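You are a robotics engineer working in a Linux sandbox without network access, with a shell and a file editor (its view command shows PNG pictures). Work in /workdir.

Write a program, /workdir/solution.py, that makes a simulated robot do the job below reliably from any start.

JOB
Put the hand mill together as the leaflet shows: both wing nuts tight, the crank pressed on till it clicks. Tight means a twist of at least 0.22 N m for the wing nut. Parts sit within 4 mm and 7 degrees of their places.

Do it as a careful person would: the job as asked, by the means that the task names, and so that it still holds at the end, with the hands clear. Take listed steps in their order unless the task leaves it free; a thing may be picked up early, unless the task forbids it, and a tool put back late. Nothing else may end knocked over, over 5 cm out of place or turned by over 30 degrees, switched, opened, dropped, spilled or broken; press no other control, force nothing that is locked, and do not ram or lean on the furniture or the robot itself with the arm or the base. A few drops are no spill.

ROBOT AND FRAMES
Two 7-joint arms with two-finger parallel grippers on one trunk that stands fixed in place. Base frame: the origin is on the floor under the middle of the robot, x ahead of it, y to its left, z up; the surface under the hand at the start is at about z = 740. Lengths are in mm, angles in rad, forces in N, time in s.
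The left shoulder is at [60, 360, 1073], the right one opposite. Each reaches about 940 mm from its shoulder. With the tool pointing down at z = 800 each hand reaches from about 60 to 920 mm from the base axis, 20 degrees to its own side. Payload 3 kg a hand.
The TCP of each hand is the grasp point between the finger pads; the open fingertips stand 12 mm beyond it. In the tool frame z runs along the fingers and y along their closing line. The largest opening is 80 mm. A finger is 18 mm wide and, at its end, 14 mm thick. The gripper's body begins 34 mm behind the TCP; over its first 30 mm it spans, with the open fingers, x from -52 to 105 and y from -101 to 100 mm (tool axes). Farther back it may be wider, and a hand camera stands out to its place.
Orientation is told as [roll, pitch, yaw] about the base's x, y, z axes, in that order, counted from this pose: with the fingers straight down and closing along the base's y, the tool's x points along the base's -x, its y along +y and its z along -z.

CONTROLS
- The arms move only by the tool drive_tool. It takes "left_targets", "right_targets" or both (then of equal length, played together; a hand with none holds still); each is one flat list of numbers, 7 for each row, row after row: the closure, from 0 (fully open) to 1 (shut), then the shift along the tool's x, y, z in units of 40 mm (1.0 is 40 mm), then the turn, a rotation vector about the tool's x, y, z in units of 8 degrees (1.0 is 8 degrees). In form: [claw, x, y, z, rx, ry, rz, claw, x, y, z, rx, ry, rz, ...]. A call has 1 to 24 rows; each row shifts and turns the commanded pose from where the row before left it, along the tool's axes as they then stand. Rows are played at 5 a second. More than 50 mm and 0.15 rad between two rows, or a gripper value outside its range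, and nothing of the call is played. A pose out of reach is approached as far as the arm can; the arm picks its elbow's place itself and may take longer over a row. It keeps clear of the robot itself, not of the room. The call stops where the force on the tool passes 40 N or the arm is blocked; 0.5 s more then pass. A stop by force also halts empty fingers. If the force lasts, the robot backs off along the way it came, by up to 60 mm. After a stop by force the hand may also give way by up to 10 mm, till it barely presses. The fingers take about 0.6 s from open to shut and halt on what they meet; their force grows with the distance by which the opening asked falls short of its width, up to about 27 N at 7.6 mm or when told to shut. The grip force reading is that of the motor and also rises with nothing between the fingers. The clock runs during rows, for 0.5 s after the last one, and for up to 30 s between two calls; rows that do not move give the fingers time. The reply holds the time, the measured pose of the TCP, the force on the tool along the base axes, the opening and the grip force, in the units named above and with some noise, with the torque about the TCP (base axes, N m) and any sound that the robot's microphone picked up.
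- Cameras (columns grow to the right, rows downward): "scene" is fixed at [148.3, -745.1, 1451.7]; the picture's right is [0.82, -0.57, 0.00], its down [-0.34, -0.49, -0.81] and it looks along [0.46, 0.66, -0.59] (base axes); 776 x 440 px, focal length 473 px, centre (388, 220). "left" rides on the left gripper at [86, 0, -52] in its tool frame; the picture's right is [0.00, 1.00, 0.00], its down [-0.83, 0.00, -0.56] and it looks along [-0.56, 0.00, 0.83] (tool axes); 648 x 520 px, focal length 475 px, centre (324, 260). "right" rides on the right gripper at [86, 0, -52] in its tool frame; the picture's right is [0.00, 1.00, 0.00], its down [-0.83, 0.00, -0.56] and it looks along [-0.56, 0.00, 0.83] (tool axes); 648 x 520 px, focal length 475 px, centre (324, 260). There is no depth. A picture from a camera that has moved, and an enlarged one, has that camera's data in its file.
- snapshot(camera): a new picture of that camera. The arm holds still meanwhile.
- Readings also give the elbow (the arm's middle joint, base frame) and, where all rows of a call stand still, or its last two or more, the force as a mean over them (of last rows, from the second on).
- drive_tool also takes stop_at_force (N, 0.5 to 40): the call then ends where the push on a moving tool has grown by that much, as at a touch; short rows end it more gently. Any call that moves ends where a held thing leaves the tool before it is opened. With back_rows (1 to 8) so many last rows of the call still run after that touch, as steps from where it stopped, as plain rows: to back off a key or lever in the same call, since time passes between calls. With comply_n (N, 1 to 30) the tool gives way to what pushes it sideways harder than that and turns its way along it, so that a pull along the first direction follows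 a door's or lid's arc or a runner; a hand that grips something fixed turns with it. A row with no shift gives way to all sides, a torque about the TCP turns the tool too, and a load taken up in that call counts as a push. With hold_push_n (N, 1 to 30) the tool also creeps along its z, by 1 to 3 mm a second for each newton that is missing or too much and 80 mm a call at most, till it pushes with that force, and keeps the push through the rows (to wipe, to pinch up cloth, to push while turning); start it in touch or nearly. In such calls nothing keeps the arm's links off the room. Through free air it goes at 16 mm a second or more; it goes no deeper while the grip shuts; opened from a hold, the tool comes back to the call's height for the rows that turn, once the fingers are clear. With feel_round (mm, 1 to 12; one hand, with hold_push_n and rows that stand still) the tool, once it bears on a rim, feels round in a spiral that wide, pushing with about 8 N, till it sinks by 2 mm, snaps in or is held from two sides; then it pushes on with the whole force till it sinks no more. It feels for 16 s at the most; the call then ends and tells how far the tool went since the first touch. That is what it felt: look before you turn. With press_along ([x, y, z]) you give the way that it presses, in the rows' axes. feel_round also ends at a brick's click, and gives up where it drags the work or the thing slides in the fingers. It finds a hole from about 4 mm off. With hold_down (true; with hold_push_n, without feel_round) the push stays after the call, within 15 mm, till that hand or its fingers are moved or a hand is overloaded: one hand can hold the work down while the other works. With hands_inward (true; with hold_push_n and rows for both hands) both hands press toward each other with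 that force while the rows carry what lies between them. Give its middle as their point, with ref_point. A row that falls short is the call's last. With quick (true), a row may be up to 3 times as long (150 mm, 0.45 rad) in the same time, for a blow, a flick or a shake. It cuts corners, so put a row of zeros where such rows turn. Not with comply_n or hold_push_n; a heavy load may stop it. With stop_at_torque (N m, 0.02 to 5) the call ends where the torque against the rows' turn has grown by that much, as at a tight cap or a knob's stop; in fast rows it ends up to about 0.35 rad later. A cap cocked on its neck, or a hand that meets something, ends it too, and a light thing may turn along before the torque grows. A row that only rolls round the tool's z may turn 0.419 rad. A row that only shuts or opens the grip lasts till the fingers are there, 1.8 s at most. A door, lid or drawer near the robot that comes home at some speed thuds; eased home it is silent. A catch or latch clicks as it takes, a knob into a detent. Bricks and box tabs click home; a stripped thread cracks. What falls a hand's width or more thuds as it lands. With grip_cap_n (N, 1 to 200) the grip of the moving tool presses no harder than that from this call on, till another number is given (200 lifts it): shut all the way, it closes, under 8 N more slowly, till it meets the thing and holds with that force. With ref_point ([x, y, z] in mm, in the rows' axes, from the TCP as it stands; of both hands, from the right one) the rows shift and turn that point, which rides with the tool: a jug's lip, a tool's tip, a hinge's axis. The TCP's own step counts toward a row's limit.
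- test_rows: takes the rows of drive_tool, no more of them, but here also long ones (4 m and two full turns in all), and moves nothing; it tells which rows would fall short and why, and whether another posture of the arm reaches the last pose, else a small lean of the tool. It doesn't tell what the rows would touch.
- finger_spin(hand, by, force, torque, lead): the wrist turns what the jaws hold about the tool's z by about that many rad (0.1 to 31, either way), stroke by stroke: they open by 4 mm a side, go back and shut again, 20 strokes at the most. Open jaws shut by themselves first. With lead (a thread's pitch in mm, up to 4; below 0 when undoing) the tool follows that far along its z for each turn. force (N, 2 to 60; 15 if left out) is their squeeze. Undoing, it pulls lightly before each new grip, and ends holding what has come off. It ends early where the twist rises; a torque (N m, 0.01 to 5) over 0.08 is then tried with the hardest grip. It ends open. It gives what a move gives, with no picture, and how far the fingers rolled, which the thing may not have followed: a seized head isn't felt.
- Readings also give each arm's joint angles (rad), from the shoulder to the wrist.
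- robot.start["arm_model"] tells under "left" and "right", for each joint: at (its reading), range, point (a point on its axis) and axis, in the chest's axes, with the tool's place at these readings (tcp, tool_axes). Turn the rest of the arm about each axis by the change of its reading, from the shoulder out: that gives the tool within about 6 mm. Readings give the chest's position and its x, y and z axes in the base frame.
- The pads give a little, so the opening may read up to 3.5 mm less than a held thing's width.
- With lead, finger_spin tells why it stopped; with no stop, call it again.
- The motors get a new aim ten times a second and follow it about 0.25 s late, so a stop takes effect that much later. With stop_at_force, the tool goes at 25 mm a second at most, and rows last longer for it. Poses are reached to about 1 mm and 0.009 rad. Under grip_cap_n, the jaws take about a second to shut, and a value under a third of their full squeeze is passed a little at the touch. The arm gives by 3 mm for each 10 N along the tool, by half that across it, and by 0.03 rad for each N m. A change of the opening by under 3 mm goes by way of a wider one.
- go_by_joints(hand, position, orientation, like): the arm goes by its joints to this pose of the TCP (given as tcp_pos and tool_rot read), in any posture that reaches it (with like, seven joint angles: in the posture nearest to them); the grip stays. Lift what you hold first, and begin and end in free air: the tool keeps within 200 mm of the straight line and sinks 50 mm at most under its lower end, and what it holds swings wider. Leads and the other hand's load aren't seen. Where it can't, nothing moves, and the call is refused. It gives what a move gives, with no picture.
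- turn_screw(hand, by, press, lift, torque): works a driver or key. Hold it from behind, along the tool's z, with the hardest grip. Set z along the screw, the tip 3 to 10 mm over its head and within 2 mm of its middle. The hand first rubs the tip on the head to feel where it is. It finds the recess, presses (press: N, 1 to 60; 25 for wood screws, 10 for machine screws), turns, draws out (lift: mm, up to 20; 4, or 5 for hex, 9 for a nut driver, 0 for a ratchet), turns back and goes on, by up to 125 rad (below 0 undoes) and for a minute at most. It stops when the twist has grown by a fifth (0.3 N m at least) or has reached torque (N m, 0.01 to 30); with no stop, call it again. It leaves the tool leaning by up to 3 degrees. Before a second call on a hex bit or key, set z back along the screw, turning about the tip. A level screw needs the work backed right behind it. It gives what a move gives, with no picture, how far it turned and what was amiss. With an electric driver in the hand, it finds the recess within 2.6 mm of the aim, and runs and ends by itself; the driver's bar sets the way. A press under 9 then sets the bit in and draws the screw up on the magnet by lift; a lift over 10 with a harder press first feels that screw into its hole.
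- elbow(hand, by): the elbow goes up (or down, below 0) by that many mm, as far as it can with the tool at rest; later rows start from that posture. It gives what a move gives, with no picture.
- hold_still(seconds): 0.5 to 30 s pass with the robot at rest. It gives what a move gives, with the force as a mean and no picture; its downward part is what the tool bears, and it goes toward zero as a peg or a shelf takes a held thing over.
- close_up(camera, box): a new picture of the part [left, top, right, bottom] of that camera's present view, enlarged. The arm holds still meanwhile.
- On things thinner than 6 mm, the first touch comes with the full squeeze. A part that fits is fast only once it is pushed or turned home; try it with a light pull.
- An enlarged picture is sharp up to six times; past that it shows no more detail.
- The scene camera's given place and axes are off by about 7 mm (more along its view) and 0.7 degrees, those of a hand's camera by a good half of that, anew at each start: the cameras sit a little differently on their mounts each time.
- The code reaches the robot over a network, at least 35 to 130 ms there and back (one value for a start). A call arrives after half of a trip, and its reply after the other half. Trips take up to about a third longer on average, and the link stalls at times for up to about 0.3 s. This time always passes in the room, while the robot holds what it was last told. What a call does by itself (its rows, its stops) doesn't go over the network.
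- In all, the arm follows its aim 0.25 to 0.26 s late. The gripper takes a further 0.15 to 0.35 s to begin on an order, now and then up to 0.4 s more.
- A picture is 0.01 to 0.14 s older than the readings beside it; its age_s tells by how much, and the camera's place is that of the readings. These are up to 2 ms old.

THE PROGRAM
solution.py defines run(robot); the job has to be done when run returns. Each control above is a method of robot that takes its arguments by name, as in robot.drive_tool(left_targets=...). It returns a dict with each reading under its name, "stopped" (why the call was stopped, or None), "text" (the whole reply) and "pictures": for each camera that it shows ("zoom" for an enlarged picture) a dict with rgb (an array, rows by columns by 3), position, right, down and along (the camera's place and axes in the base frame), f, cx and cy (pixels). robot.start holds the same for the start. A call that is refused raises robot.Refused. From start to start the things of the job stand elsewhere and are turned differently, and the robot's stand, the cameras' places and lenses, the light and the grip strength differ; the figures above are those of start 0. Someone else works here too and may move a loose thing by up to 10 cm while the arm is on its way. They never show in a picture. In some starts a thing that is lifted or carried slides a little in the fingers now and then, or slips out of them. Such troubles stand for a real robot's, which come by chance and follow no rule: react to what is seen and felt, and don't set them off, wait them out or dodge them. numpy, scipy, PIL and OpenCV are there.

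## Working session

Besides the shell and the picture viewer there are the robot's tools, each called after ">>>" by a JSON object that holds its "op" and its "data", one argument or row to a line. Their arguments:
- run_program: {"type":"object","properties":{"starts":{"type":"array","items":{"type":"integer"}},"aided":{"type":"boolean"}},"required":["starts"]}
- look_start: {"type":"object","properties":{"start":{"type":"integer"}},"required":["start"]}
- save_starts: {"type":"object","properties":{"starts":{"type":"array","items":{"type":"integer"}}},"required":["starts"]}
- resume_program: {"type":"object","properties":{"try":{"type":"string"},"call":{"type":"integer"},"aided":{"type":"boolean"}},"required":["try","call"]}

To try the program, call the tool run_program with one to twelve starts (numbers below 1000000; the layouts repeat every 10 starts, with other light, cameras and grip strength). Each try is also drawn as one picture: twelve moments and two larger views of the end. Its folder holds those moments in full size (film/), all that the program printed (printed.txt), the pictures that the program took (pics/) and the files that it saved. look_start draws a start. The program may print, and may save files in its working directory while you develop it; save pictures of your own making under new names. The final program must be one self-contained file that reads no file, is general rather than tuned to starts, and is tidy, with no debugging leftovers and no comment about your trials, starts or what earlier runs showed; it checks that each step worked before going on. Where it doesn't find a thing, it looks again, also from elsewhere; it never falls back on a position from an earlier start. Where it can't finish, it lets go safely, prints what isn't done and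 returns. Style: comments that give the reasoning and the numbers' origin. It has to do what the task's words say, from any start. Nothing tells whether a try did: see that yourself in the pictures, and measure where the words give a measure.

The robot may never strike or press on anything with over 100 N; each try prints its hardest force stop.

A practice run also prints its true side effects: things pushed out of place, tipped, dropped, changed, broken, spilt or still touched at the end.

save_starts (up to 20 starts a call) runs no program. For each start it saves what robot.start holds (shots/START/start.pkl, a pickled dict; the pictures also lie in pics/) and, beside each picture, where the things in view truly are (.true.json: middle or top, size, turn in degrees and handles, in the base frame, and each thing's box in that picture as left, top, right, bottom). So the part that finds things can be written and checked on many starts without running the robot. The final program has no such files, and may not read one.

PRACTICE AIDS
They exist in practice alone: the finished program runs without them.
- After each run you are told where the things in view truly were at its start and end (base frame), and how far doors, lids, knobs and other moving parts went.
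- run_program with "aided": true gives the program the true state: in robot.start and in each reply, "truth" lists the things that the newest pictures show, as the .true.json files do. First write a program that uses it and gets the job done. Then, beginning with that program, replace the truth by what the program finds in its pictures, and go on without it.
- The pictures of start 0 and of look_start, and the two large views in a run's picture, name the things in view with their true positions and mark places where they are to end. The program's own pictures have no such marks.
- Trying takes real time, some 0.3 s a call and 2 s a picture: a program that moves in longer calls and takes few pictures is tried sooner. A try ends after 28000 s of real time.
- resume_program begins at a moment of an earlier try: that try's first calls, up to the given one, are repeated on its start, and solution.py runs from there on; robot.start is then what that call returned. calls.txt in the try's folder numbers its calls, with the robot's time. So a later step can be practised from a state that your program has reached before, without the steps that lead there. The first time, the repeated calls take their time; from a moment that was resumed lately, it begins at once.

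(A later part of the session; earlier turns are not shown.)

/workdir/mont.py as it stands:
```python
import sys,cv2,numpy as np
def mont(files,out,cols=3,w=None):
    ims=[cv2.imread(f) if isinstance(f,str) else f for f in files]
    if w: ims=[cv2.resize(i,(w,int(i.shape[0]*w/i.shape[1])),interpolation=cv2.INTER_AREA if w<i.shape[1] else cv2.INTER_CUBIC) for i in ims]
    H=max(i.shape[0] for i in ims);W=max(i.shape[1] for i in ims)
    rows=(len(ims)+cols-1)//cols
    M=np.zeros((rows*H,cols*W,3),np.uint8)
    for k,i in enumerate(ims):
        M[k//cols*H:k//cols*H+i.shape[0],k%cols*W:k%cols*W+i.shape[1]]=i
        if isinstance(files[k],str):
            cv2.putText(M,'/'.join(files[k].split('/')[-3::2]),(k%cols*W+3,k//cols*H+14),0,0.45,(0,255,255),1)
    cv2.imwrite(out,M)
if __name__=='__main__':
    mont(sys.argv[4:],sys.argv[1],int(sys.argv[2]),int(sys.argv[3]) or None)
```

View /workdir/v/a.png

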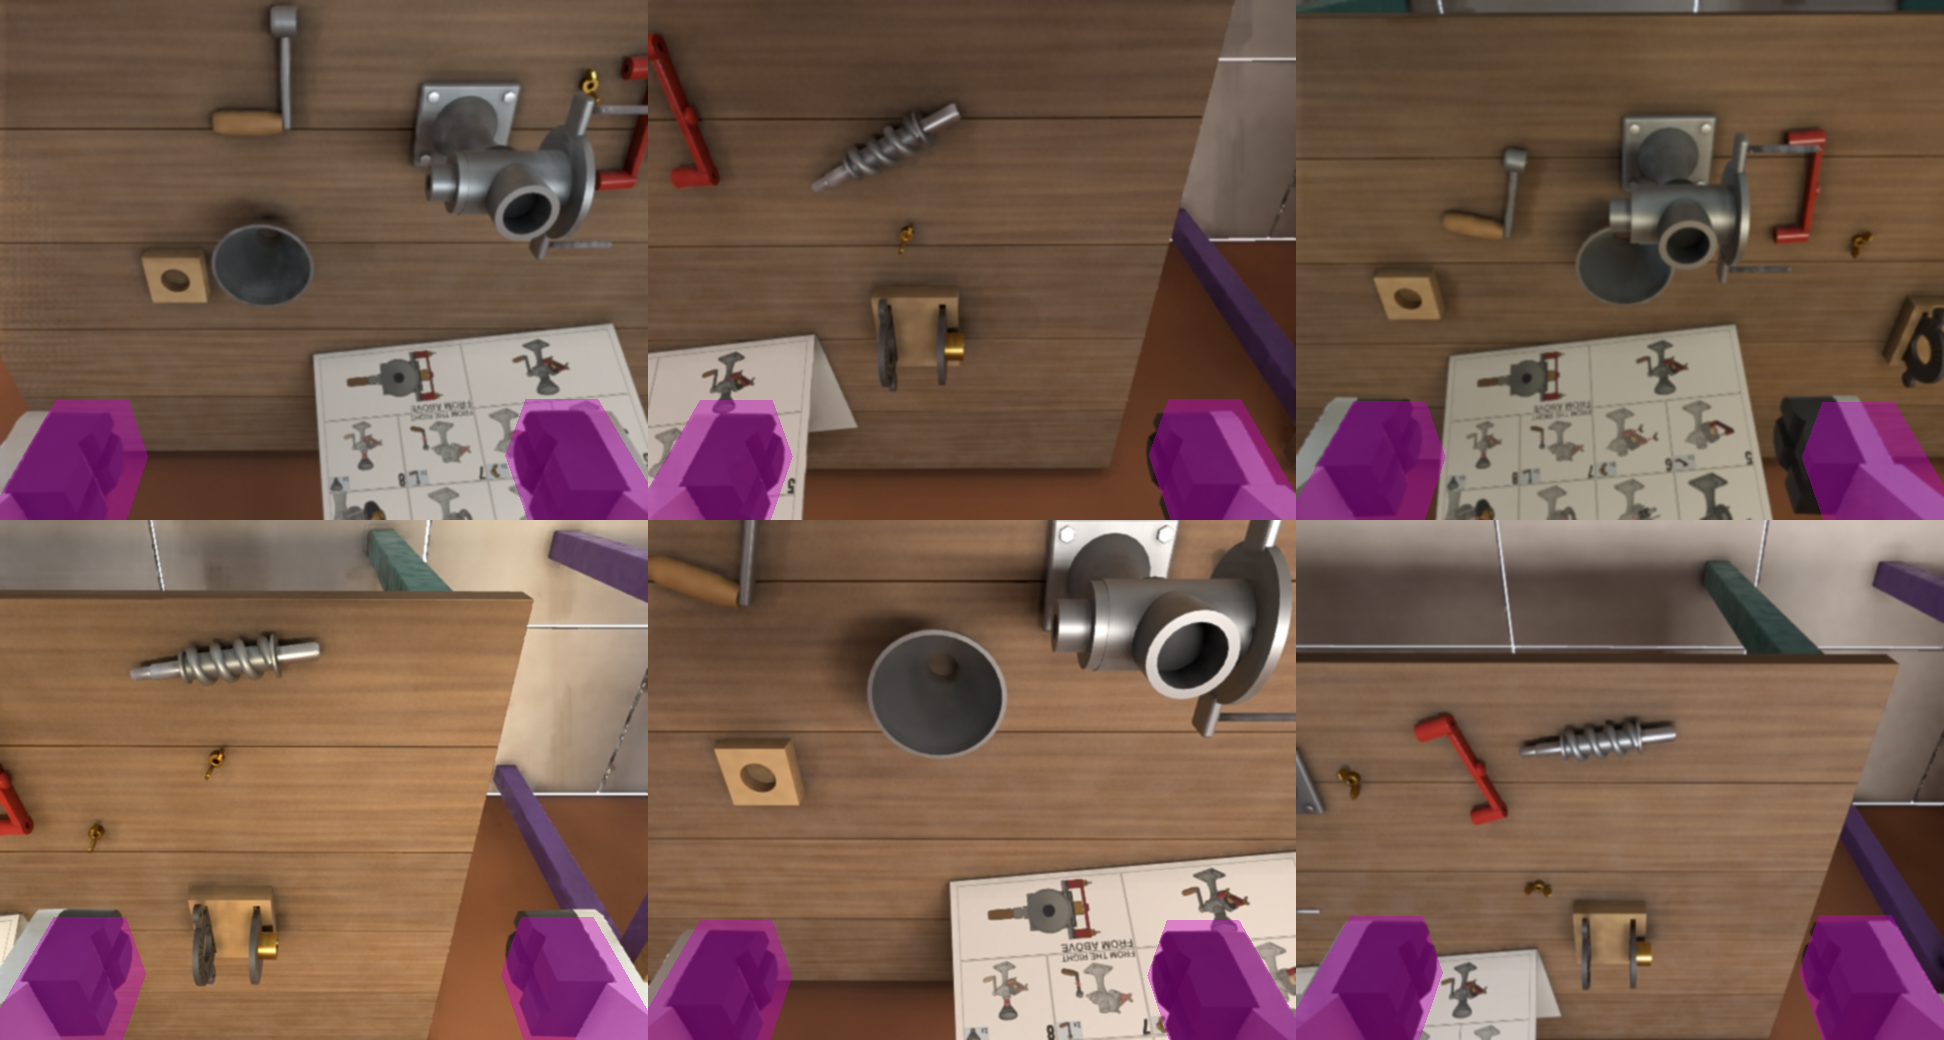

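```bash
cd /workdir; ls; ls src runs; cat src/10_geom.py src/20_shape.py src/25_parts.py
```

```text
c1.py
dev.py
e1.py
f1.py
f2.py
f3.py
f4.py
f5.py
f6.py
f7.py
fitdev.py
kin.py
lib0.py
mk.sh
mont.py
old_shape.py
pics
runs
shots
solution.py
src
start0
tv.py
v
xlib.py
runs:
002_start0
003_start0
004_start0
005_start0
006_start0
007_start0
008_start0
009_start0
010_start0
011_start0
012_start0
013_start0
014_start0
015_start0
016_start0
017_start0
018_start0
019_start0
020_start0

src:
10_geom.py
20_shape.py
25_parts.py
30_arm.py
40_vision.py
import copy
import functools
import itertools

import cv2
import numpy as np
from scipy.spatial.transform import Rotation

# ----------------------------------------------------------------------------
# Geometry.  Millimetres and radians; a pose is a 4 x 4 matrix.
# ----------------------------------------------------------------------------
X, Y, Z = np.eye(3)
FINGERS_DOWN = np.diag([-1.0, 1.0, -1.0])  # the tool's axes at roll, pitch, yaw 0


def vec(*numbers):
    return np.array(numbers, float)


def norm(v):
    return float(np.linalg.norm(v))


def unit(v):
    v = np.asarray(v, float)
    return v / np.maximum(np.linalg.norm(v, axis=-1, keepdims=True), 1e-12)


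def turn(rotvec):
    return Rotation.from_rotvec(np.array(rotvec, float)).as_matrix()


def turn_vector(matrix):
    return Rotation.from_matrix(matrix).as_rotvec()


def pose(place=(0, 0, 0), axes=np.eye(3)):
    T = np.eye(4)
    T[:3, :3], T[:3, 3] = axes, place
    return T


def inverse(T):
    return pose(-T[:3, :3].T @ T[:3, 3], T[:3, :3].T)


def apply(T, points):
    return np.asarray(points, float) @ T[:3, :3].T + T[:3, 3]


def shifted(T, by):
    return pose(T[:3, 3] + by, T[:3, :3])


def nudge(six):
    """The pose that shifts by six[:3] and turns by six[3:]."""
    return pose(six[:3], turn(six[3:]))


def axes_from(z, x):
    """Right-handed axes with this z and with x as near to the given one as can be."""
    z = unit(z)
    x = unit(np.asarray(x, float) - z * np.dot(x, z))
    return np.column_stack([x, np.cross(z, x), z])


def wrap(angle, period=2 * np.pi):
    return (angle + period / 2) % period - period / 2


# ----------------------------------------------------------------------------
# Shapes: turned solids and slabs, with the edges that they show to a camera.
# ----------------------------------------------------------------------------
def circle(origin, frame, radius, height, count):
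    angle = np.arange(count) * 2 * np.pi / count
    return origin + np.column_stack([radius * np.cos(angle), radius * np.sin(angle), 0 * angle + height]) @ frame.T


class Shape:
    def __init__(self, colour="grey"):
        self.cones, self.rings, self.slabs, self.lines = [], [], [], []
        self.lumps = []  # (colour, corners) of convex pieces, for silhouettes
        self.skin = np.zeros((0, 3))  # points on the surface, for clearances
        self.colour = colour

    def paint(self, colour):
        """Sets the colour of the pieces that are added next."""
        self.colour = colour
        return self

    @property
    def middle(self):
        return (self.skin.min(0) + self.skin.max(0)) / 2

    @property
    def size(self):
        return 2 * np.linalg.norm(self.skin - self.middle, axis=1).max()

    def cover(self, points):
        """Adds skin points; of those that share a 5 mm cell, one is enough."""
        points = np.vstack([self.skin, points])
        self.skin = points[np.unique(np.round(points / 5), axis=0, return_index=True)[1]]

    def turned(self, origin, axis, profile, edges=True):
        """Adds a solid of revolution; profile: (radius, height), anticlockwise round the material."""
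        origin, axis, profile = vec(*origin), vec(*axis), np.array(profile, float)
        frame = axes_from(axis, X if abs(axis[0]) < 0.9 else Y)
        steps = np.diff(profile, axis=0)
        normals = unit(np.column_stack([steps[:, 1], -steps[:, 0]]))
        for a, b, normal in zip(profile, profile[1:], normals):
            self.cones.append((origin, frame, a, b, normal, edges))
            if normal[0] > 0:
                self.lumps.append((self.colour, np.vstack([circle(origin, frame, *end, 16) for end in (a, b)])))
            self.cover(np.vstack([circle(origin, frame, r, h, int(r) + 6)
                                  for r, h in np.linspace(a, b, int(norm(b - a) / 6) + 2)]))
        closed = np.allclose(profile[0], profile[-1])
        for i in range(0 if closed else 1, len(normals)):
            # A bend of under 30 degrees shows no crease.
            if edges and profile[i, 0] > 0 and normals[i - 1] @ normals[i] < 0.87:
                self.rings.append((origin, frame, profile[i], unit(normals[i - 1] + normals[i])))
        return self

    def rod(self, origin, axis, radius, start, end, bore=0.0, edges=True):
        profile = [(bore, start), (radius, start), (radius, end), (bore, end)]
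        return self.turned(origin, axis, profile + profile[:1] if bore else profile, edges)

    def slab(self, corners, thickness, edges=True):
        """Adds a convex polygon, given by its corners, drawn out to both sides."""
        corners = np.array(corners, float)
        sides = np.roll(corners, -1, axis=0) - corners
        face = unit(np.cross(sides[0], sides[1]))
        outs, half = unit(np.cross(sides, face)), face * thickness / 2
        normals = np.vstack([outs, face, -face])
        spots = np.vstack([corners, corners[0] + half, corners[0] - half])
        self.slabs.append((normals, (normals * spots).sum(1)))
        self.lumps.append((self.colour, np.vstack([corners - half, corners + half])))
        step = max(5, np.abs(sides).max() / 20)
        rim = np.vstack([np.linspace(c, c + s, int(norm(s) / step) + 2) for c, s in zip(corners, sides)])
        inward = np.linspace(rim, corners.mean(0), int(np.abs(sides).max() / step / 2) + 1).reshape(-1, 3)
        self.cover(np.vstack([inward - half, inward + half]))
        for i, corner in enumerate(corners if edges else ()):
            self.lines.append((corner - half, corner + half, unit(outs[i - 1] + outs[i])))
            for s in (-1, 1):
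                self.lines.append((corner + s * half, corner + sides[i] + s * half, unit(outs[i] + s * face)))
        return self

    def box(self, low, high, edges=True):
        (x0, y0, z0), (x1, y1, z1) = low, high
        z = (z0 + z1) / 2
        return self.slab([(x0, y0, z), (x1, y0, z), (x1, y1, z), (x0, y1, z)], abs(z1 - z0), edges)

    def outline(self, eye, spacing):
        """Points on the creases and on the outlines seen from eye: place, tangent, outward way."""
        parts, lines = [], list(self.lines)
        for origin, frame, (r, h), out in self.rings:
            radial = circle(np.zeros(3), frame, 1, 0, max(12, int(2 * np.pi * r / spacing)))
            parts.append((origin + r * radial + h * frame[:, 2], np.cross(frame[:, 2], radial),
                          out[0] * radial + out[1] * frame[:, 2]))
        for origin, frame, a, b, normal, edges in self.cones:
            if not edges or normal[0] < 0.3:
                continue
            e = (eye - origin) @ frame
            grazing = (a[0] - normal[1] * (e[2] - a[1]) / normal[0]) / max(np.hypot(*e[:2]), 1e-6)
            for side in (-1, 1) if abs(grazing) < 1 else ():
                angle = np.arctan2(e[1], e[0]) + side * np.arccos(grazing)
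                radial = frame @ vec(np.cos(angle), np.sin(angle), 0)
                lines.append((*(origin + r * radial + h * frame[:, 2] for r, h in (a, b)),
                              normal[0] * radial + normal[1] * frame[:, 2]))
        for a, b, out in lines:
            count = int(norm(b - a) / spacing)
            if count:
                share = (np.arange(count)[:, None] + 0.5) / count
                parts.append((a + share * (b - a), np.tile(unit(b - a), (count, 1)),
                              np.tile(out, (count, 1))))
        return [np.vstack(column) for column in zip(*parts)]

    def hides(self, points, eye):
        """Which of the points have some of this shape between them and the eye."""
        hidden = np.zeros(len(points), bool)
        rays = eye - points
        with np.errstate(all="ignore"):
            for origin, frame, a, b, _, _ in self.cones:
                p, d = (points - origin) @ frame, rays @ frame
                if abs(a[1] - b[1]) < 1e-6:
                    t = (a[1] - p[:, 2]) / d[:, 2]
                    r = np.hypot(p[:, 0] + t * d[:, 0], p[:, 1] + t * d[:, 1])
                    hidden |= (t > 0) & (t < 1) & ((r - a[0]) * (r - b[0]) <= 0)
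                    continue
                slope = (b[0] - a[0]) / (b[1] - a[1])
                r, dr = a[0] + slope * (p[:, 2] - a[1]), slope * d[:, 2]
                qa = d[:, 0] ** 2 + d[:, 1] ** 2 - dr ** 2
                qb = p[:, 0] * d[:, 0] + p[:, 1] * d[:, 1] - r * dr
                root = np.sqrt(qb ** 2 - qa * (p[:, 0] ** 2 + p[:, 1] ** 2 - r ** 2))
                for t in ((-qb - root) / qa, (-qb + root) / qa):
                    h = p[:, 2] + t * d[:, 2]
                    hidden |= (t > 0) & (t < 1) & ((h - a[1]) * (h - b[1]) <= 0)
            for normals, offsets in self.slabs:
                rate = rays @ normals.T
                t = (offsets - points @ normals.T) / rate
                enter, leave = np.where(rate < 0, t, -np.inf).max(1), np.where(rate >= 0, t, np.inf).min(1)
                hidden |= (enter < leave) & (leave > 0) & (enter < 1)
        return hidden


# ----------------------------------------------------------------------------
# The mill and its parts.  Sizes were measured in enlarged pictures.
# The mill's frame lies in the middle of its flange: y along the studs, z up.
# A part's frame has y along its axis; it goes on towards -y.
# ----------------------------------------------------------------------------
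ORIGIN = (0, 0, 0)
AXIS_HEIGHT = 140  # of the mill's axis over the table
STUD_X = 60
UPRIGHT = turn(X * np.pi / 2)  # stands a part's axis on end


def mill_shape():
    shape = Shape().turned(ORIGIN, Y, [
        (7.3, -109.8), (15, -109.8), (15, -91.4), (26, -91.4), (26, -6), (45.8, -6), (45.8, 0),
        (19, 0), (19, -85), (7.3, -85), (7.3, -109.8)])
    shape.rod((0, -48, 0), Z, 23, 5, 51.8, bore=17.3)
    for side in (-1, 1):
        shape.rod((side * STUD_X, 0, 0), Y, 3, -2, 59)
        shape.box((side * 40, -8, -11), (side * 72, -0.3, 11), edges=False)
    shape.turned((0, -39, 0), Z, [(32, -129), (18, -105), (15, -70), (19, -20)], edges=False)
    return shape.box((-45, -84, -AXIS_HEIGHT), (45, 6, -129), edges=False)


def auger_shape():
    shape = Shape().turned(ORIGIN, Y, [
        (0, 0), (3.3, 0), (5.5, 2.2), (5.5, 17.3), (6.9, 19.3), (6.9, 47), (13.9, 47), (13.9, 50), (0, 50)])
    shape.rod(ORIGIN, Y, 17, 53, 127, edges=False)  # stands for the helix, whose turn is not known
    return shape.turned(ORIGIN, Y, [(0, 127), (18, 127), (18, 130), (7.9, 130), (7.9, 163.7), (5.6, 166), (0, 166)])


def eared_shape():
    shape = Shape().rod(ORIGIN, Y, 45, -3.5, 3.5, bore=20)
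    for side in (-1, 1):
        shape.rod((side * STUD_X, 0, 0), Y, 10.6, -3.5, 3.5, bore=3.5)
        shape.box((side * 40, -3.4, -6), (side * 55, 3.4, 6), edges=False)
    return shape


def hubbed_shape():
    shape = Shape().rod(ORIGIN, Y, 44, 0, 7, bore=8.4).paint("brass")
    return shape.turned(ORIGIN, Y, [(16, 7), (16, 28), (8.4, 28), (8.4, 7)])


def bridge_shape():
    shape = Shape("red").box((-55, 31, -9), (55, 37.9, 9)).rod(ORIGIN, Y, 9, 37, 42)
    for side in (-1, 1):
        shape.rod((side * STUD_X, 0, 0), Y, 10, 0, 38, bore=3.4)
    return shape


def nut_shape():
    shape = Shape("brass").rod(ORIGIN, Y, 7.5, 0, 9.5, bore=3.3)
    for side in (-1, 1):
        wing = [(5.1, 0.5), (17.7, 9.5), (17.7, 21), (11, 21), (5.1, 9.5)]
        shape.slab([(side * r, y, 0) for r, y in wing], 3.3)
    return shape


def crank_shape():
    shape = Shape().turned(ORIGIN, Y, [(0, 18), (5.8, 18), (5.8, 0), (13.2, 0), (13.2, 19), (10.3, 22), (0, 22)])
    shape.box((10, 6, -5), (98, 15, 5)).paint("wood")
    return shape.turned((95, 0, 0), Y, [(0, 15), (8.8, 15), (12.2, 29.5), (12.2, 75), (8.8, 85), (0, 85)])


def hopper_shape():
    return Shape().turned(ORIGIN, Y, [
        (14.3, 0), (16.8, 0), (16.8, 22), (54, 77.5), (54, 85), (50.4, 85), (50.4, 76), (14.3, 19), (14.3, 0)])


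def hand_boxes(opening):
    """The hand as boxes (low, high) in its tool frame: pads, fingers, body, camera, wrist."""
    gap = opening / 2
    boxes = [((-9.5, gap, -12), (9.5, gap + 14.5, 12)), ((-11, gap, -34), (11, gap + 26, -12))]
    boxes += [((x0, -y1, z0), (x1, -y0, z1)) for (x0, y0, z0), (x1, y1, z1) in boxes]
    boxes += [((-52, -101, -105), (40, 101, -34)), ((40, -25, -100), (106, 25, -42)),
              ((-55, -55, -260), (55, 55, -105))]
    return np.array(boxes, float)


class Thing:
    """Something on the table.  Its rests are the poses it can lie in, each with the period of
    its looks as it is turned about the vertical."""

    def __init__(self, name, shape, *rests):
        self.name, self.shape, self.rests = name, shape, rests
        self.pose = None

    @property
    def middle(self):
        return apply(self.pose, self.shape.middle)

    def at(self, T):
        """A copy at another pose."""
        other = copy.copy(self)
        other.pose = T
        return other


def resting(height, axes=np.eye(3), period=2 * np.pi):
    return pose(Z * height, axes), period
```

```bash
cd /workdir; cat src/30_arm.py src/40_vision.py
```

```text
# ----------------------------------------------------------------------------
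# The arms.
# ----------------------------------------------------------------------------
class Setback(Exception):
    """A step did not work out; it may be tried again."""


def swing_and_twist(axes, middle):
    """Splits tool axes into a lean away from straight down and a yaw within pi of middle."""
    lean = np.cross(-Z, axes[:, 2])
    lean = unit(lean) * np.arctan2(norm(lean), -axes[2, 2])
    flat = turn(-lean) @ axes @ FINGERS_DOWN
    return lean, middle + wrap(np.arctan2(flat[1, 0], flat[0, 0]) - middle)


def hand_axes(lean, yaw):
    return turn(lean) @ turn(Z * yaw) @ FINGERS_DOWN


class Arm:
    def __init__(self, robot, side, readings):
        self.robot, self.side, self.readings = robot, side, readings
        self.sign = 1 if side == "left" else -1
        self.closure = 1 - min(self.opening, 80) / 80
        self.stopped = None

    def reading(self, name):
        return np.array(self.readings[f"{self.side}_{name}"], float)

    @property
    def tool(self):
        axes = Rotation.from_euler("xyz", self.reading("tool_rot")).as_matrix() @ FINGERS_DOWN
        return pose(self.reading("tcp_pos"), axes)

    @property
    def place(self):
        return self.reading("tcp_pos")

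    @property
    def opening(self):
        return float(self.reading("opening"))

    def note(self, reply):
        self.readings.update(reply)
        self.stopped = reply["stopped"]
        return not self.stopped

    def play(self, rows, **options):
        """Plays rows of (shift in mm, turn in rad), both in tool axes; False if it was stopped."""
        for first in range(0, len(rows), 24):
            numbers = [float(n) for row in rows[first:first + 24]
                       for n in (self.closure, *row[:3] / 40, *row[3:] / np.radians(8))]
            if not self.note(self.robot.drive_tool(**{f"{self.side}_targets": numbers}, **options)):
                return False
        return True

    def path(self, start, goal, step):
        """Poses along a straight line.  Lean and yaw are blended each by itself: the shortest
        turn between two poses can lead through the wrist's stretched position and flip it."""
        middle = -1.0 * self.sign  # about the middle of the last joint's range
        (lean0, yaw0), (lean1, yaw1) = (swing_and_twist(T[:3, :3], middle) for T in (start, goal))
        if abs(wrap(yaw1 - yaw0)) < 0.6:
            yaw1 = yaw0 + wrap(yaw1 - yaw0)
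        way = goal[:3, 3] - start[:3, 3]
        count = int(np.ceil(max(norm(way) / step, np.hypot(norm(lean1 - lean0), yaw1 - yaw0) / 0.11, 1e-6)))
        return [pose(start[:3, 3] + s * way, hand_axes(lean0 + s * (lean1 - lean0), yaw0 + s * (yaw1 - yaw0)))
                for s in np.arange(1, count + 1) / count]

    def move(self, *goals, step=35, **options):
        poses = [self.tool]
        for goal in goals:
            poses += self.path(poses[-1], goal, step)
        changes = [inverse(a) @ b for a, b in zip(poses, poses[1:])]
        return self.play([np.r_[c[:3, 3], turn_vector(c[:3, :3])] for c in changes], **options)

    def shift(self, by, **options):
        return self.move(shifted(self.tool, by), **options)

    def settle(self, goal, near=0.5, tries=5):
        """The arm lands about 1 mm and 0.005 rad off its aim, so the rest is made up by the reading."""
        for _ in range(tries):
            error = inverse(self.tool) @ goal
            shift, twist = error[:3, 3], turn_vector(error[:3, :3])
            if norm(shift) < near and norm(twist) < 0.007:
                break
            self.play([np.r_[0.8 * shift, 0.7 * twist * (norm(twist) > 0.005)]])

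    def roll(self, angle, step=0.4, **options):
        count = int(np.ceil(abs(angle) / step))
        return self.play([vec(0, 0, 0, 0, 0, angle / count)] * count, **options)

    def jaws(self, opening, **options):
        self.closure = 1 - opening / 80
        return self.play([np.zeros(6)], **options)



# ----------------------------------------------------------------------------
# Seeing: things are found by their silhouettes in colour, then measured by their edges.
# ----------------------------------------------------------------------------
CAMERA = pose((86, 0, -52), axes_from((-0.5614, 0, 0.8276), Y))  # a hand's camera in its tool frame
FOCAL, PICTURE = 475, vec(648, 520)


class Camera:
    """What is learnt about a hand's camera: how it really sits, and the table's colour in it."""

    def __init__(self):
        self.mount = np.eye(4)
        self.table_colour = None


def ramp(value, low, high):
    return np.clip((value - low) / (high - low), 0, 1)


class View:
    def __init__(self, picture, camera, blinds):
        axes = np.column_stack([picture[name] for name in ("right", "down", "along")])
        self.given = pose(picture["position"], turn(turn_vector(axes)))
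        self.camera, self.blinds = camera, blinds  # blinds: the hands, which hide things
        self.jitter = np.eye(4)  # the arm's reading is off by a few tenths of a mm in each posture
        self.f, self.centre = picture["f"], vec(picture["cx"], picture["cy"]) - 0.5
        # In logarithms a shadow or a colour cast is a mere offset.
        self.log = cv2.GaussianBlur(np.log(np.asarray(picture["rgb"], np.float32) + 10), (0, 0), 0.8)
        self.size = vec(*self.log.shape[1::-1])

    @property
    def pose(self):
        return self.given @ self.camera.mount @ self.jitter

    def project(self, points):
        q = apply(inverse(self.pose), points)
        return q[..., :2] / np.maximum(q[..., 2:], 1) * self.f + self.centre

    def on_level(self, pixels, z):
        T = self.pose
        pixels = np.asarray(pixels, float)
        rays = np.concatenate([(pixels - self.centre) / self.f, np.ones_like(pixels[..., :1])], -1) @ T[:3, :3].T
        return T[:3, 3] + rays * (z - T[2, 3]) / np.minimum(rays[..., 2:], -1e-6)

    def inside(self, pixels, border=0):
        return np.all((pixels >= border) & (pixels <= self.size - 1 - border), -1)

    def lumps(self, thing):
        return [(colour, self.project(apply(thing.pose, corners))) for colour, corners in thing.shape.lumps]

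    def covered(self, things, grow=5):
        """The pixels on these things or on a hand."""
        mask = np.zeros(self.log.shape[:2], np.uint8)
        for thing in [*things, *self.blinds]:
            for (_, corners), (_, pixels) in zip(thing.shape.lumps, self.lumps(thing)):
                if apply(inverse(self.pose) @ thing.pose, corners)[:, 2].min() > 10:
                    fill(mask, pixels)
        return cv2.dilate(mask, np.ones((grow, grow), np.uint8)) > 0

    def colours(self):
        """For each colour a map from 0 to 1.  The table is the yardstick: against it steel and
        paper are 0.3 to 0.5 less warm, the bridge 0.8 redder, brass 0.6 and light wood 0.15 yellower."""
        red, green, blue = np.moveaxis(self.log, 2, 0)
        tones = np.dstack([red - green, green - blue, (red + green + blue) / 3])
        if self.camera.table_colour is None:
            ahead = self.on_level(np.dstack(np.indices(red.shape)[::-1]), TABLE_GUESS)
            self.camera.table_colour = np.median(tones[in_work_area(ahead) & ~self.covered([])], 0)
        warm, yellow, light = np.moveaxis(tones - self.camera.table_colour, 2, 0)
        plain = ramp(warm, 0.4, 0.25)
        return {"grey": ramp(-warm - yellow, 0.08, 0.2), "red": 1 - plain,
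                "brass": ramp(yellow, 0.22, 0.36) * plain,
                "wood": ramp(yellow + 0.15 * light, 0.07, 0.16) * plain}

    def edge_points(self, thing, others):
        """The thing's edges that are in sight: places, pixels, normals in the picture."""
        eye = self.pose[:3, 3]
        spacing = max(thing.shape.size / 70, 3 * norm(thing.middle - eye) / self.f)
        places, tangents, outs = thing.shape.outline(apply(inverse(thing.pose), eye), spacing)
        # Lifted a little off their own surface, so that it does not hide them.
        lifted, tangents = apply(thing.pose, places + 0.25 * outs), tangents @ thing.pose[:3, :3].T
        places = apply(thing.pose, places)
        pixels = self.project(places)
        seen = self.inside(pixels, 5)
        for other in [thing, *others, *self.blinds]:
            back = inverse(other.pose)
            seen[seen] = ~other.shape.hides(apply(back, lifted[seen]), apply(back, eye))
        along = unit(self.project(places + 0.01 * tangents) - pixels)
        return places[seen], pixels[seen], along[seen] @ [[0, -1], [1, 0]]

    def steps(self, pixels, normals, reach):
        """The four strongest colour steps along each normal: offsets in pixels, and weights."""
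        offsets = np.arange(-reach - 2, reach + 3, dtype=np.float32)
        profile = 0
        for aside in (-3, -1.5, 0, 1.5, 3):
            where = (pixels + aside * normals @ [[0, 1], [-1, 0]])[:, None] + normals[:, None] * offsets[:, None]
            profile = profile + cv2.remap(self.log, where.astype(np.float32), None, cv2.INTER_LINEAR,
                                          borderMode=cv2.BORDER_REPLICATE) / 5
        slope = (profile[:, 2:] - profile[:, :-2]) / 2
        grey = slope.mean(2)
        # A change of hue counts more than one of brightness, which a shadow makes too.
        strength = np.sqrt(grey ** 2 + 6 * ((slope - grey[..., None]) ** 2).sum(2))
        before, here, after = strength[:, :-2], strength[:, 1:-1], strength[:, 2:]
        peak = np.where((here > before) & (here >= after), here, 0)
        fraction = 0.5 * (before - after) / np.minimum(before - 2 * here + after, -1e-9)
        best = np.argsort(-peak, 1)[:, :4]
        peak = np.take_along_axis(peak, best, 1)
        return (np.take_along_axis(offsets[2:-2] + np.clip(fraction, -0.5, 0.5), best, 1),
                peak ** 2 / (peak ** 2 + 0.035 ** 2))


def fill(mask, pixels):
    cv2.fillConvexPoly(mask, cv2.convexHull(np.round(pixels * 8).astype(np.int32)), 1, shift=3)


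# Where things can stand: between the table's near edge and its far one, and within the arms' reach.
TABLE_GUESS = 740


def in_work_area(points):
    return (points[..., 0] > 470) & (points[..., 0] < 1120) & (np.abs(points[..., 1]) < 720)


class Silhouettes:
    """Matches the silhouettes of a shape against the colours of a view, shrunk to a handy size."""

    def __init__(self, view, thing, known, table):
        self.view, self.thing = view, thing
        span = thing.shape.size * view.f / norm(view.on_level(view.centre, table) - view.pose[:3, 3])
        self.scale = min(1.0, 70 / span)
        self.span = span
        free = ~view.covered(known)
        self.pad = int(3 * span * self.scale) + 80
        # +1 on the colour, -1 off it, 0 where something hides the table or the picture ends.
        self.maps = {colour: np.pad(cv2.resize(((2 * view.colours[colour] - 1) * free).astype(np.float32), None,
                                               fx=self.scale, fy=self.scale, interpolation=cv2.INTER_AREA), self.pad)
                     for colour in {colour for colour, _ in thing.shape.lumps}}

    def match(self, T, reach):
        """Slides the silhouette of pose T by up to reach pixels.  Returns the best score, from 1
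        (its colours inside and none of them round it) down, and the pose for it."""
        thing = self.thing.at(T)
        lumps = [(colour, (pixels + 0.5) * self.scale - 0.5 + self.pad) for colour, pixels in self.view.lumps(thing)]
        every = np.vstack([pixels for _, pixels in lumps])
        low, high = np.floor(every.min(0)).astype(int) - 4, np.ceil(every.max(0)).astype(int) + 5
        reach = int(reach * self.scale) + 1
        if low.min() < reach or np.any(high + reach > next(iter(self.maps.values())).shape[::-1]):
            return -1.0, T
        masks = {colour: np.zeros((high - low)[::-1], np.uint8) for colour in self.maps}
        for colour, pixels in lumps:
            fill(masks[colour], pixels - low)
        layers = sum(masks.values())
        scores = 0
        for colour, mask in masks.items():
            inner = (mask > 0) & (layers == 1)
            ring = (cv2.dilate(mask, np.ones((7, 7), np.uint8)) > 0) & (layers == 0)
            kernel = (inner - ring * inner.sum() / max(ring.sum(), 1)) / (2 * max((layers == 1).sum(), 1))
            window = self.maps[colour][low[1] - reach:high[1] + reach, low[0] - reach:high[0] + reach]
            scores = scores + cv2.matchTemplate(window, kernel.astype(np.float32), cv2.TM_CCORR)
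        _, score, _, where = cv2.minMaxLoc(scores)
        middle = thing.middle
        moved = self.view.on_level(self.view.project(middle) + (vec(*where) - reach) / self.scale, middle[2])
        return score, shifted(T, moved - middle)

    def search(self, table):
        """The best poses in each part of the picture that has some of the colour, best first."""
        cell = max(60, 0.6 * self.span)
        found = []
        main = self.maps[self.thing.shape.lumps[0][0]]
        for pixel in itertools.product(*(np.arange(cell / 2, end + cell / 2, cell) for end in self.view.size)):
            (u0, v0), (u1, v1) = (((vec(*pixel) + s * 0.7 * cell) * self.scale + self.pad).astype(int) for s in (-1, 1))
            if (main[v0:v1, u0:u1] > 0).sum() < 0.012 * (self.span * self.scale) ** 2:
                continue
            for rest, period in self.thing.rests:
                middle = apply(rest, self.thing.shape.middle)
                spot = self.view.on_level(pixel, table + middle[2])
                if in_work_area(spot):
                    tries = [self.match(pose(spot, turn(Z * yaw)) @ shifted(rest, -middle), cell / 2)
                             for yaw in np.arange(0, period, np.pi / 12)]
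                    found += sorted(tries, key=lambda pair: -pair[0])[:2]
        found = [self.polish(T) for score, T in sorted(found, key=lambda pair: -pair[0])[:12] if score > 0.2]
        return sorted(found, key=lambda pair: -pair[0])

    def polish(self, T):
        """Tries finer turns at the place where the silhouette was found."""
        middle = apply(T, self.thing.shape.middle)
        return max((self.match(pose(middle, turn(Z * yaw)) @ shifted(T, -middle), 0.15 * self.span)
                    for yaw in np.linspace(-0.2, 0.2, 9)), key=lambda pair: pair[0])


class Loose:
    """A thing whose pose is to be fitted: it may shift and turn along the axes of frame, by about slack."""

    def __init__(self, thing, frame, slack):
        self.thing, self.frame, self.slack = thing, frame, slack


HELD_STILL = [1e-3] * 3 + [1e-5] * 3
JITTER = [0.3] * 3 + [0.0007] * 3
MOUNT = [4] * 3 + [0.01] * 3  # the cameras' given places are off by this much


def fit(views, loose, scales, others=(), cameras=()):
    """Moves the loose things, and the mounts of these cameras, till their edges lie on the colour
    steps in the views.  Each edge point is drawn to the steps within about scale mm, and the
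    scale is narrowed round by round.  Returns for each thing the share of its edges that was met."""
    slack = np.concatenate([item.slack for item in loose] + [JITTER] * len(views) + [MOUNT] * len(cameras))
    total = np.zeros(len(slack))
    things = [item.thing for item in loose]
    for scale in scales:
        rows, offsets, weights, owners, widths = [], [], [], [], []
        for (v, view), (t, item) in itertools.product(enumerate(views), enumerate(loose)):
            places, pixels, normals = view.edge_points(item.thing, [o for o in (*things, *others) if o is not item.thing])
            if len(places) < 4:
                continue
            q = apply(inverse(view.pose), places)
            pixel_mm = q[:, 2] / view.f
            width = np.maximum(scale, 0.6 * pixel_mm)
            offset, weight = view.steps(pixels, normals, int(3 * np.median(width / pixel_mm)) + 2)
            # How far an edge moves along its normal, in mm at its depth, as its place moves.
            slope = np.column_stack([normals, -(normals * q[:, :2]).sum(1) / q[:, 2]])
            local = slope @ view.pose[:3, :3].T @ item.frame[:3, :3]
            row = np.zeros((len(places), len(slack) // 6, 6))
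            row[:, t] = np.hstack([local, np.cross(apply(inverse(item.frame), places), local)])
            row[:, len(loose) + v] = -np.hstack([slope, np.cross(q, slope)])
            if view.camera in cameras:
                row[:, len(loose) + len(views) + cameras.index(view.camera)] = row[:, len(loose) + v]
            rows.append(row.reshape(len(places), -1))
            offsets.append(offset * pixel_mm[:, None])
            weights.append(weight)
            widths.append(width)
            owners.append(np.full(len(places), t))
        if not rows:
            return [0.0] * len(loose)
        rows, offsets, weights, owners, widths = map(np.concatenate, (rows, offsets, weights, owners, widths))
        change = np.zeros(len(slack))
        for _ in range(8):
            share = weights * np.exp(-0.5 * ((offsets - (rows @ change)[:, None]) / widths[:, None]) ** 2)
            share /= share.sum(1, keepdims=True) + 0.15  # the rest stands for "none of these"
            # Neighbouring points err alike, so each counts less than its own scatter would allow.
            trust = share / (0.4 + widths[:, None]) ** 2
            change = np.linalg.solve(rows.T @ (rows * trust.sum(1)[:, None]) + np.diag(slack ** -2.0),
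                                     rows.T @ (trust * offsets).sum(1) - total / slack ** 2)
        total += change
        changes = iter(nudge(six) for six in change.reshape(-1, 6))
        for item in loose:
            item.thing.pose = item.frame @ next(changes) @ inverse(item.frame) @ item.thing.pose
        for view in views:
            view.jitter = view.jitter @ next(changes)
        for camera in cameras:
            camera.mount = camera.mount @ next(changes)
    return [float(share[owners == t].sum() / max((owners == t).sum(), 20)) for t in range(len(loose))]
```

```bash
cd /workdir; cat tv.py xlib.py mk.sh; cat e1.py
```

```text
import pickle,json,time,sys,glob
for f in ('10_geom','20_shape','25_parts','40_vision'): exec(open(f'/workdir/src/{f}.py').read())
from mont import mont
np.set_printoptions(precision=1,suppress=True,linewidth=170)
def hand(T,opening):
    s=Shape()
    for lo,hi in hand_boxes(opening): s.box(lo,hi,edges=False)
    return Thing('hand',s).at(T)
def draw(view,things,k=1):
    im=np.clip(np.exp(view.log)-10,0,255).astype(np.uint8)[:,:,::-1].copy()
    im=cv2.resize(im,None,fx=k,fy=k)
    for t in things:
        for u,v in view.edge_points(t,[o for o in things if o is not t])[1]: cv2.circle(im,(int(((u+.5)*k-.5)*16),int(((v+.5)*k-.5)*16)),10,(0,255,0),-1,cv2.LINE_AA,4)
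    m=view.covered([],1); im[m]=im[m]*0.6+vec(80,0,80)
    return im
lean=turn(Y*np.pi/6)
K=dict(mill=Thing('mill',mill_shape(),(pose(Z*140,turn(-Z*.3)),.6)),
 auger=Thing('auger',auger_shape(),resting(18)),bridge=Thing('bridge',bridge_shape(),resting(10)),
 nut=Thing('nut',nut_shape(),resting(0,UPRIGHT,np.pi)),crank=Thing('crank',crank_shape(),resting(12.7),resting(12.7,turn(Y*np.pi))),
 hopper=Thing('hopper',hopper_shape(),resting(0,UPRIGHT,.1)),eared=Thing('eared',eared_shape(),resting(47.4,period=np.pi)),hubbed=Thing('hubbed',hubbed_shape(),resting(46.4)),
 leaflet=Thing('leaflet',Shape().slab([(0,-211,0),(0,211,0),(151,211,261),(151,-211,261)],3),(pose(ORIGIN,turn(-Z*.6)),1.2)),
 block=Thing('block',Shape('wood').box((-35,-35,0),(35,35,20)),resting(0,period=np.pi/2)))
def views(s):
    S=pickle.load(open(f'shots/{s}/start.pkl','rb')); V={}
    for side in ('left','right'):
        T=pose(S[side+'_tcp_pos'],Rotation.from_euler('xyz',S[side+'_tool_rot']).as_matrix()@FINGERS_DOWN)
        V[side]=View(S['pictures'][side],Camera(),[hand(T,80)])
    return V
def onflat(t): return Loose(t,pose(t.middle),[20,20,.3,.003,.003,.3])
if __name__=='__main__':
    ims=[]
    for s in map(int,sys.argv[1:]):
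        V=views(s); out=f'{s}:'
        for side in ('right','left'):
            v=V[side]; known=[] if side=='right' else [M]
            truth=json.load(open(f'shots/{s}/pics/000_{side}.true.json'))['things']
            for name in (('mill','leaflet','hopper','crank','block') if side=='right' else ('leaflet','auger','bridge','hubbed','eared','nut','nut')):
                t0=time.time(); F=Silhouettes(v,K[name],known,740).search(740)
                if not F: out+=f' {name} none;'; continue
                t=K[name].at(F[0][1]); e=fit([v],[onflat(t)],(4,2.5,1.5,1),known)[0]
                tr=[norm(vec(*x['centre'][:2])-t.middle[:2]) for x in truth if name in x['name'] and name!='mill']
                out+=f' {name} {F[0][0]:.2f}/{e:.2f} '+(f'd{min(tr):.0f}' if tr else str(t.pose[:2,3].round()))+f' {time.time()-t0:.0f}s;'
                if name=='mill': M=t
                if F[0][0]>.4: known.append(t)
            ims.append(draw(v,known))
        print(out,flush=True)
    mont(ims[:6],'v/a.png',3)
np.set_printoptions(precision=2,suppress=True,linewidth=170)
CAM_P=vec(86,0,-52); CAM_R=np.c_[vec(0,1,0),unit([-0.8276,0,-0.5614]),unit([-0.5614,0,0.8276])]
M=vec(650,-130,880)
def arms(robot):
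    rd=dict(robot.start); return Arm(robot,'left',rd),Arm(robot,'right',rd)
def brief(a,tag,ref=0):
    snd=[l for l in a.readings['text'].split('\n') if not l.startswith(('stopped','left','right','chest','time_s','hardest','stops so'))]
    print(tag,a.readings['time_s'],a.place-ref,'F',a.reading('force'),'T',a.reading('torque'),'w',a.opening,'q',a.reading('joint angles'),str(a.stopped)[:80],snd)
def tr(robot,name,cam='scene'):
    r=robot.snapshot(camera=cam); print('   TRUTH',[(t['centre'],t['yaw'],t['tilt']) for t in r['truth'] if name in t['name']])
def zoom_at(arm,P,half):
    C=arm.tool@pose(CAM_P,CAM_R); q=apply(inverse(C),P); u,v=q[:2]/q[2]*474.9+vec(324,260); h=max(54,half*474.9/q[2]); k=h*520/648
    u=np.clip(u,h,648-h); v=np.clip(v,k,520-k)
    return arm.robot.close_up(camera=arm.side,box=[int(u-h),int(v-k),int(u+h),int(v+k)])['pictures']['zoom']
def view_pose(P,R,d): return pose(np.asarray(P,float)-R@CAM_R[:,2]*d-R@CAM_P,R)
def cam_frame(along,down):
    z=unit(along); y=unit(np.asarray(down,float)-z*np.dot(down,z)); return np.c_[np.cross(y,z),y,z]@CAM_R.T
cat src/10_geom.py src/20_shape.py src/30_arm.py xlib.py e1.py > solution.py
def run(robot):
    L,Rr=arms(robot)
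    L.move(pose(vec(700,200,950),FINGERS_DOWN)); L.jaws(0)
    r=robot.test_rows(left_targets=[1,-3,0,0,0,0,0, 1,-10,0,0,0,0,0, 1,10,0,0,0,0,0]); print({k:v for k,v in r.items()})
    r=robot.test_rows(left_targets=[1,-1,0,0,0,0,0]); print({k:v for k,v in r.items()})
    for tag,yaw,degs in (('camtop',np.pi/2,(0,25,35,45,55,65)),('camlow',-np.pi/2,(15,20,25,30,40)),('side',0,(15,20,25,35,45))):
        for d in degs:
            R=hand_axes(-X*np.radians(d),yaw if yaw<1 else yaw-0.05)
            L.move(pose(vec(700,180,800+d),R)); L.shift(-Z*(70+d),step=4,stop_at_force=4)
            print(tag,d,'%.1f'%(L.place[2]-740),L.reading('force'),L.reading('torque'),str(L.stopped)[:30]); L.shift(Z*60)
    L.move(pose(vec(700,200,950),FINGERS_DOWN))
    L.move(view_pose(M+vec(0,-48,60),cam_frame([0.45,-.65,-.6],[0,0,1]),330))
    H=vec(820,-364,740)
    G=pose(H+vec(0,-50.5,88),hand_axes(0*Z,0))
    Rr.jaws(20); Rr.move(shifted(G,Z*100),shifted(G,Z*20)); Rr.settle(shifted(G,Z*20)); Rr.move(G,step=5,stop_at_force=5); Rr.settle(G); brief(Rr,'at'); Rr.jaws(0); brief(Rr,'grip'); robot.snapshot(camera='right')
    hold=inverse(Rr.tool)@pose(H)
    Rr.shift(Z*30,step=10); Rr.shift(Z*200,step=20); Rr.play([np.zeros(6)]*4); brief(Rr,'lift'); tr(robot,'hopper','right')
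    goal=pose(M+vec(0,-48,62))@inverse(hold)
    Rr.move(shifted(goal,Z*30),goal); Rr.settle(goal); brief(Rr,'pre',M); tr(robot,'hopper','left'); zoom_at(L,M+vec(0,-48,90),70); robot.snapshot(camera='right')
    for i in range(12):
        Rr.shift(-Z*4,step=2,stop_at_force=6); brief(Rr,'down',M)
        if Rr.stopped: break
    tr(robot,'hopper','left'); Rr.jaws(20); Rr.shift(Z*50); tr(robot,'hopper','left'); zoom_at(L,M+vec(0,-48,70),70)
```

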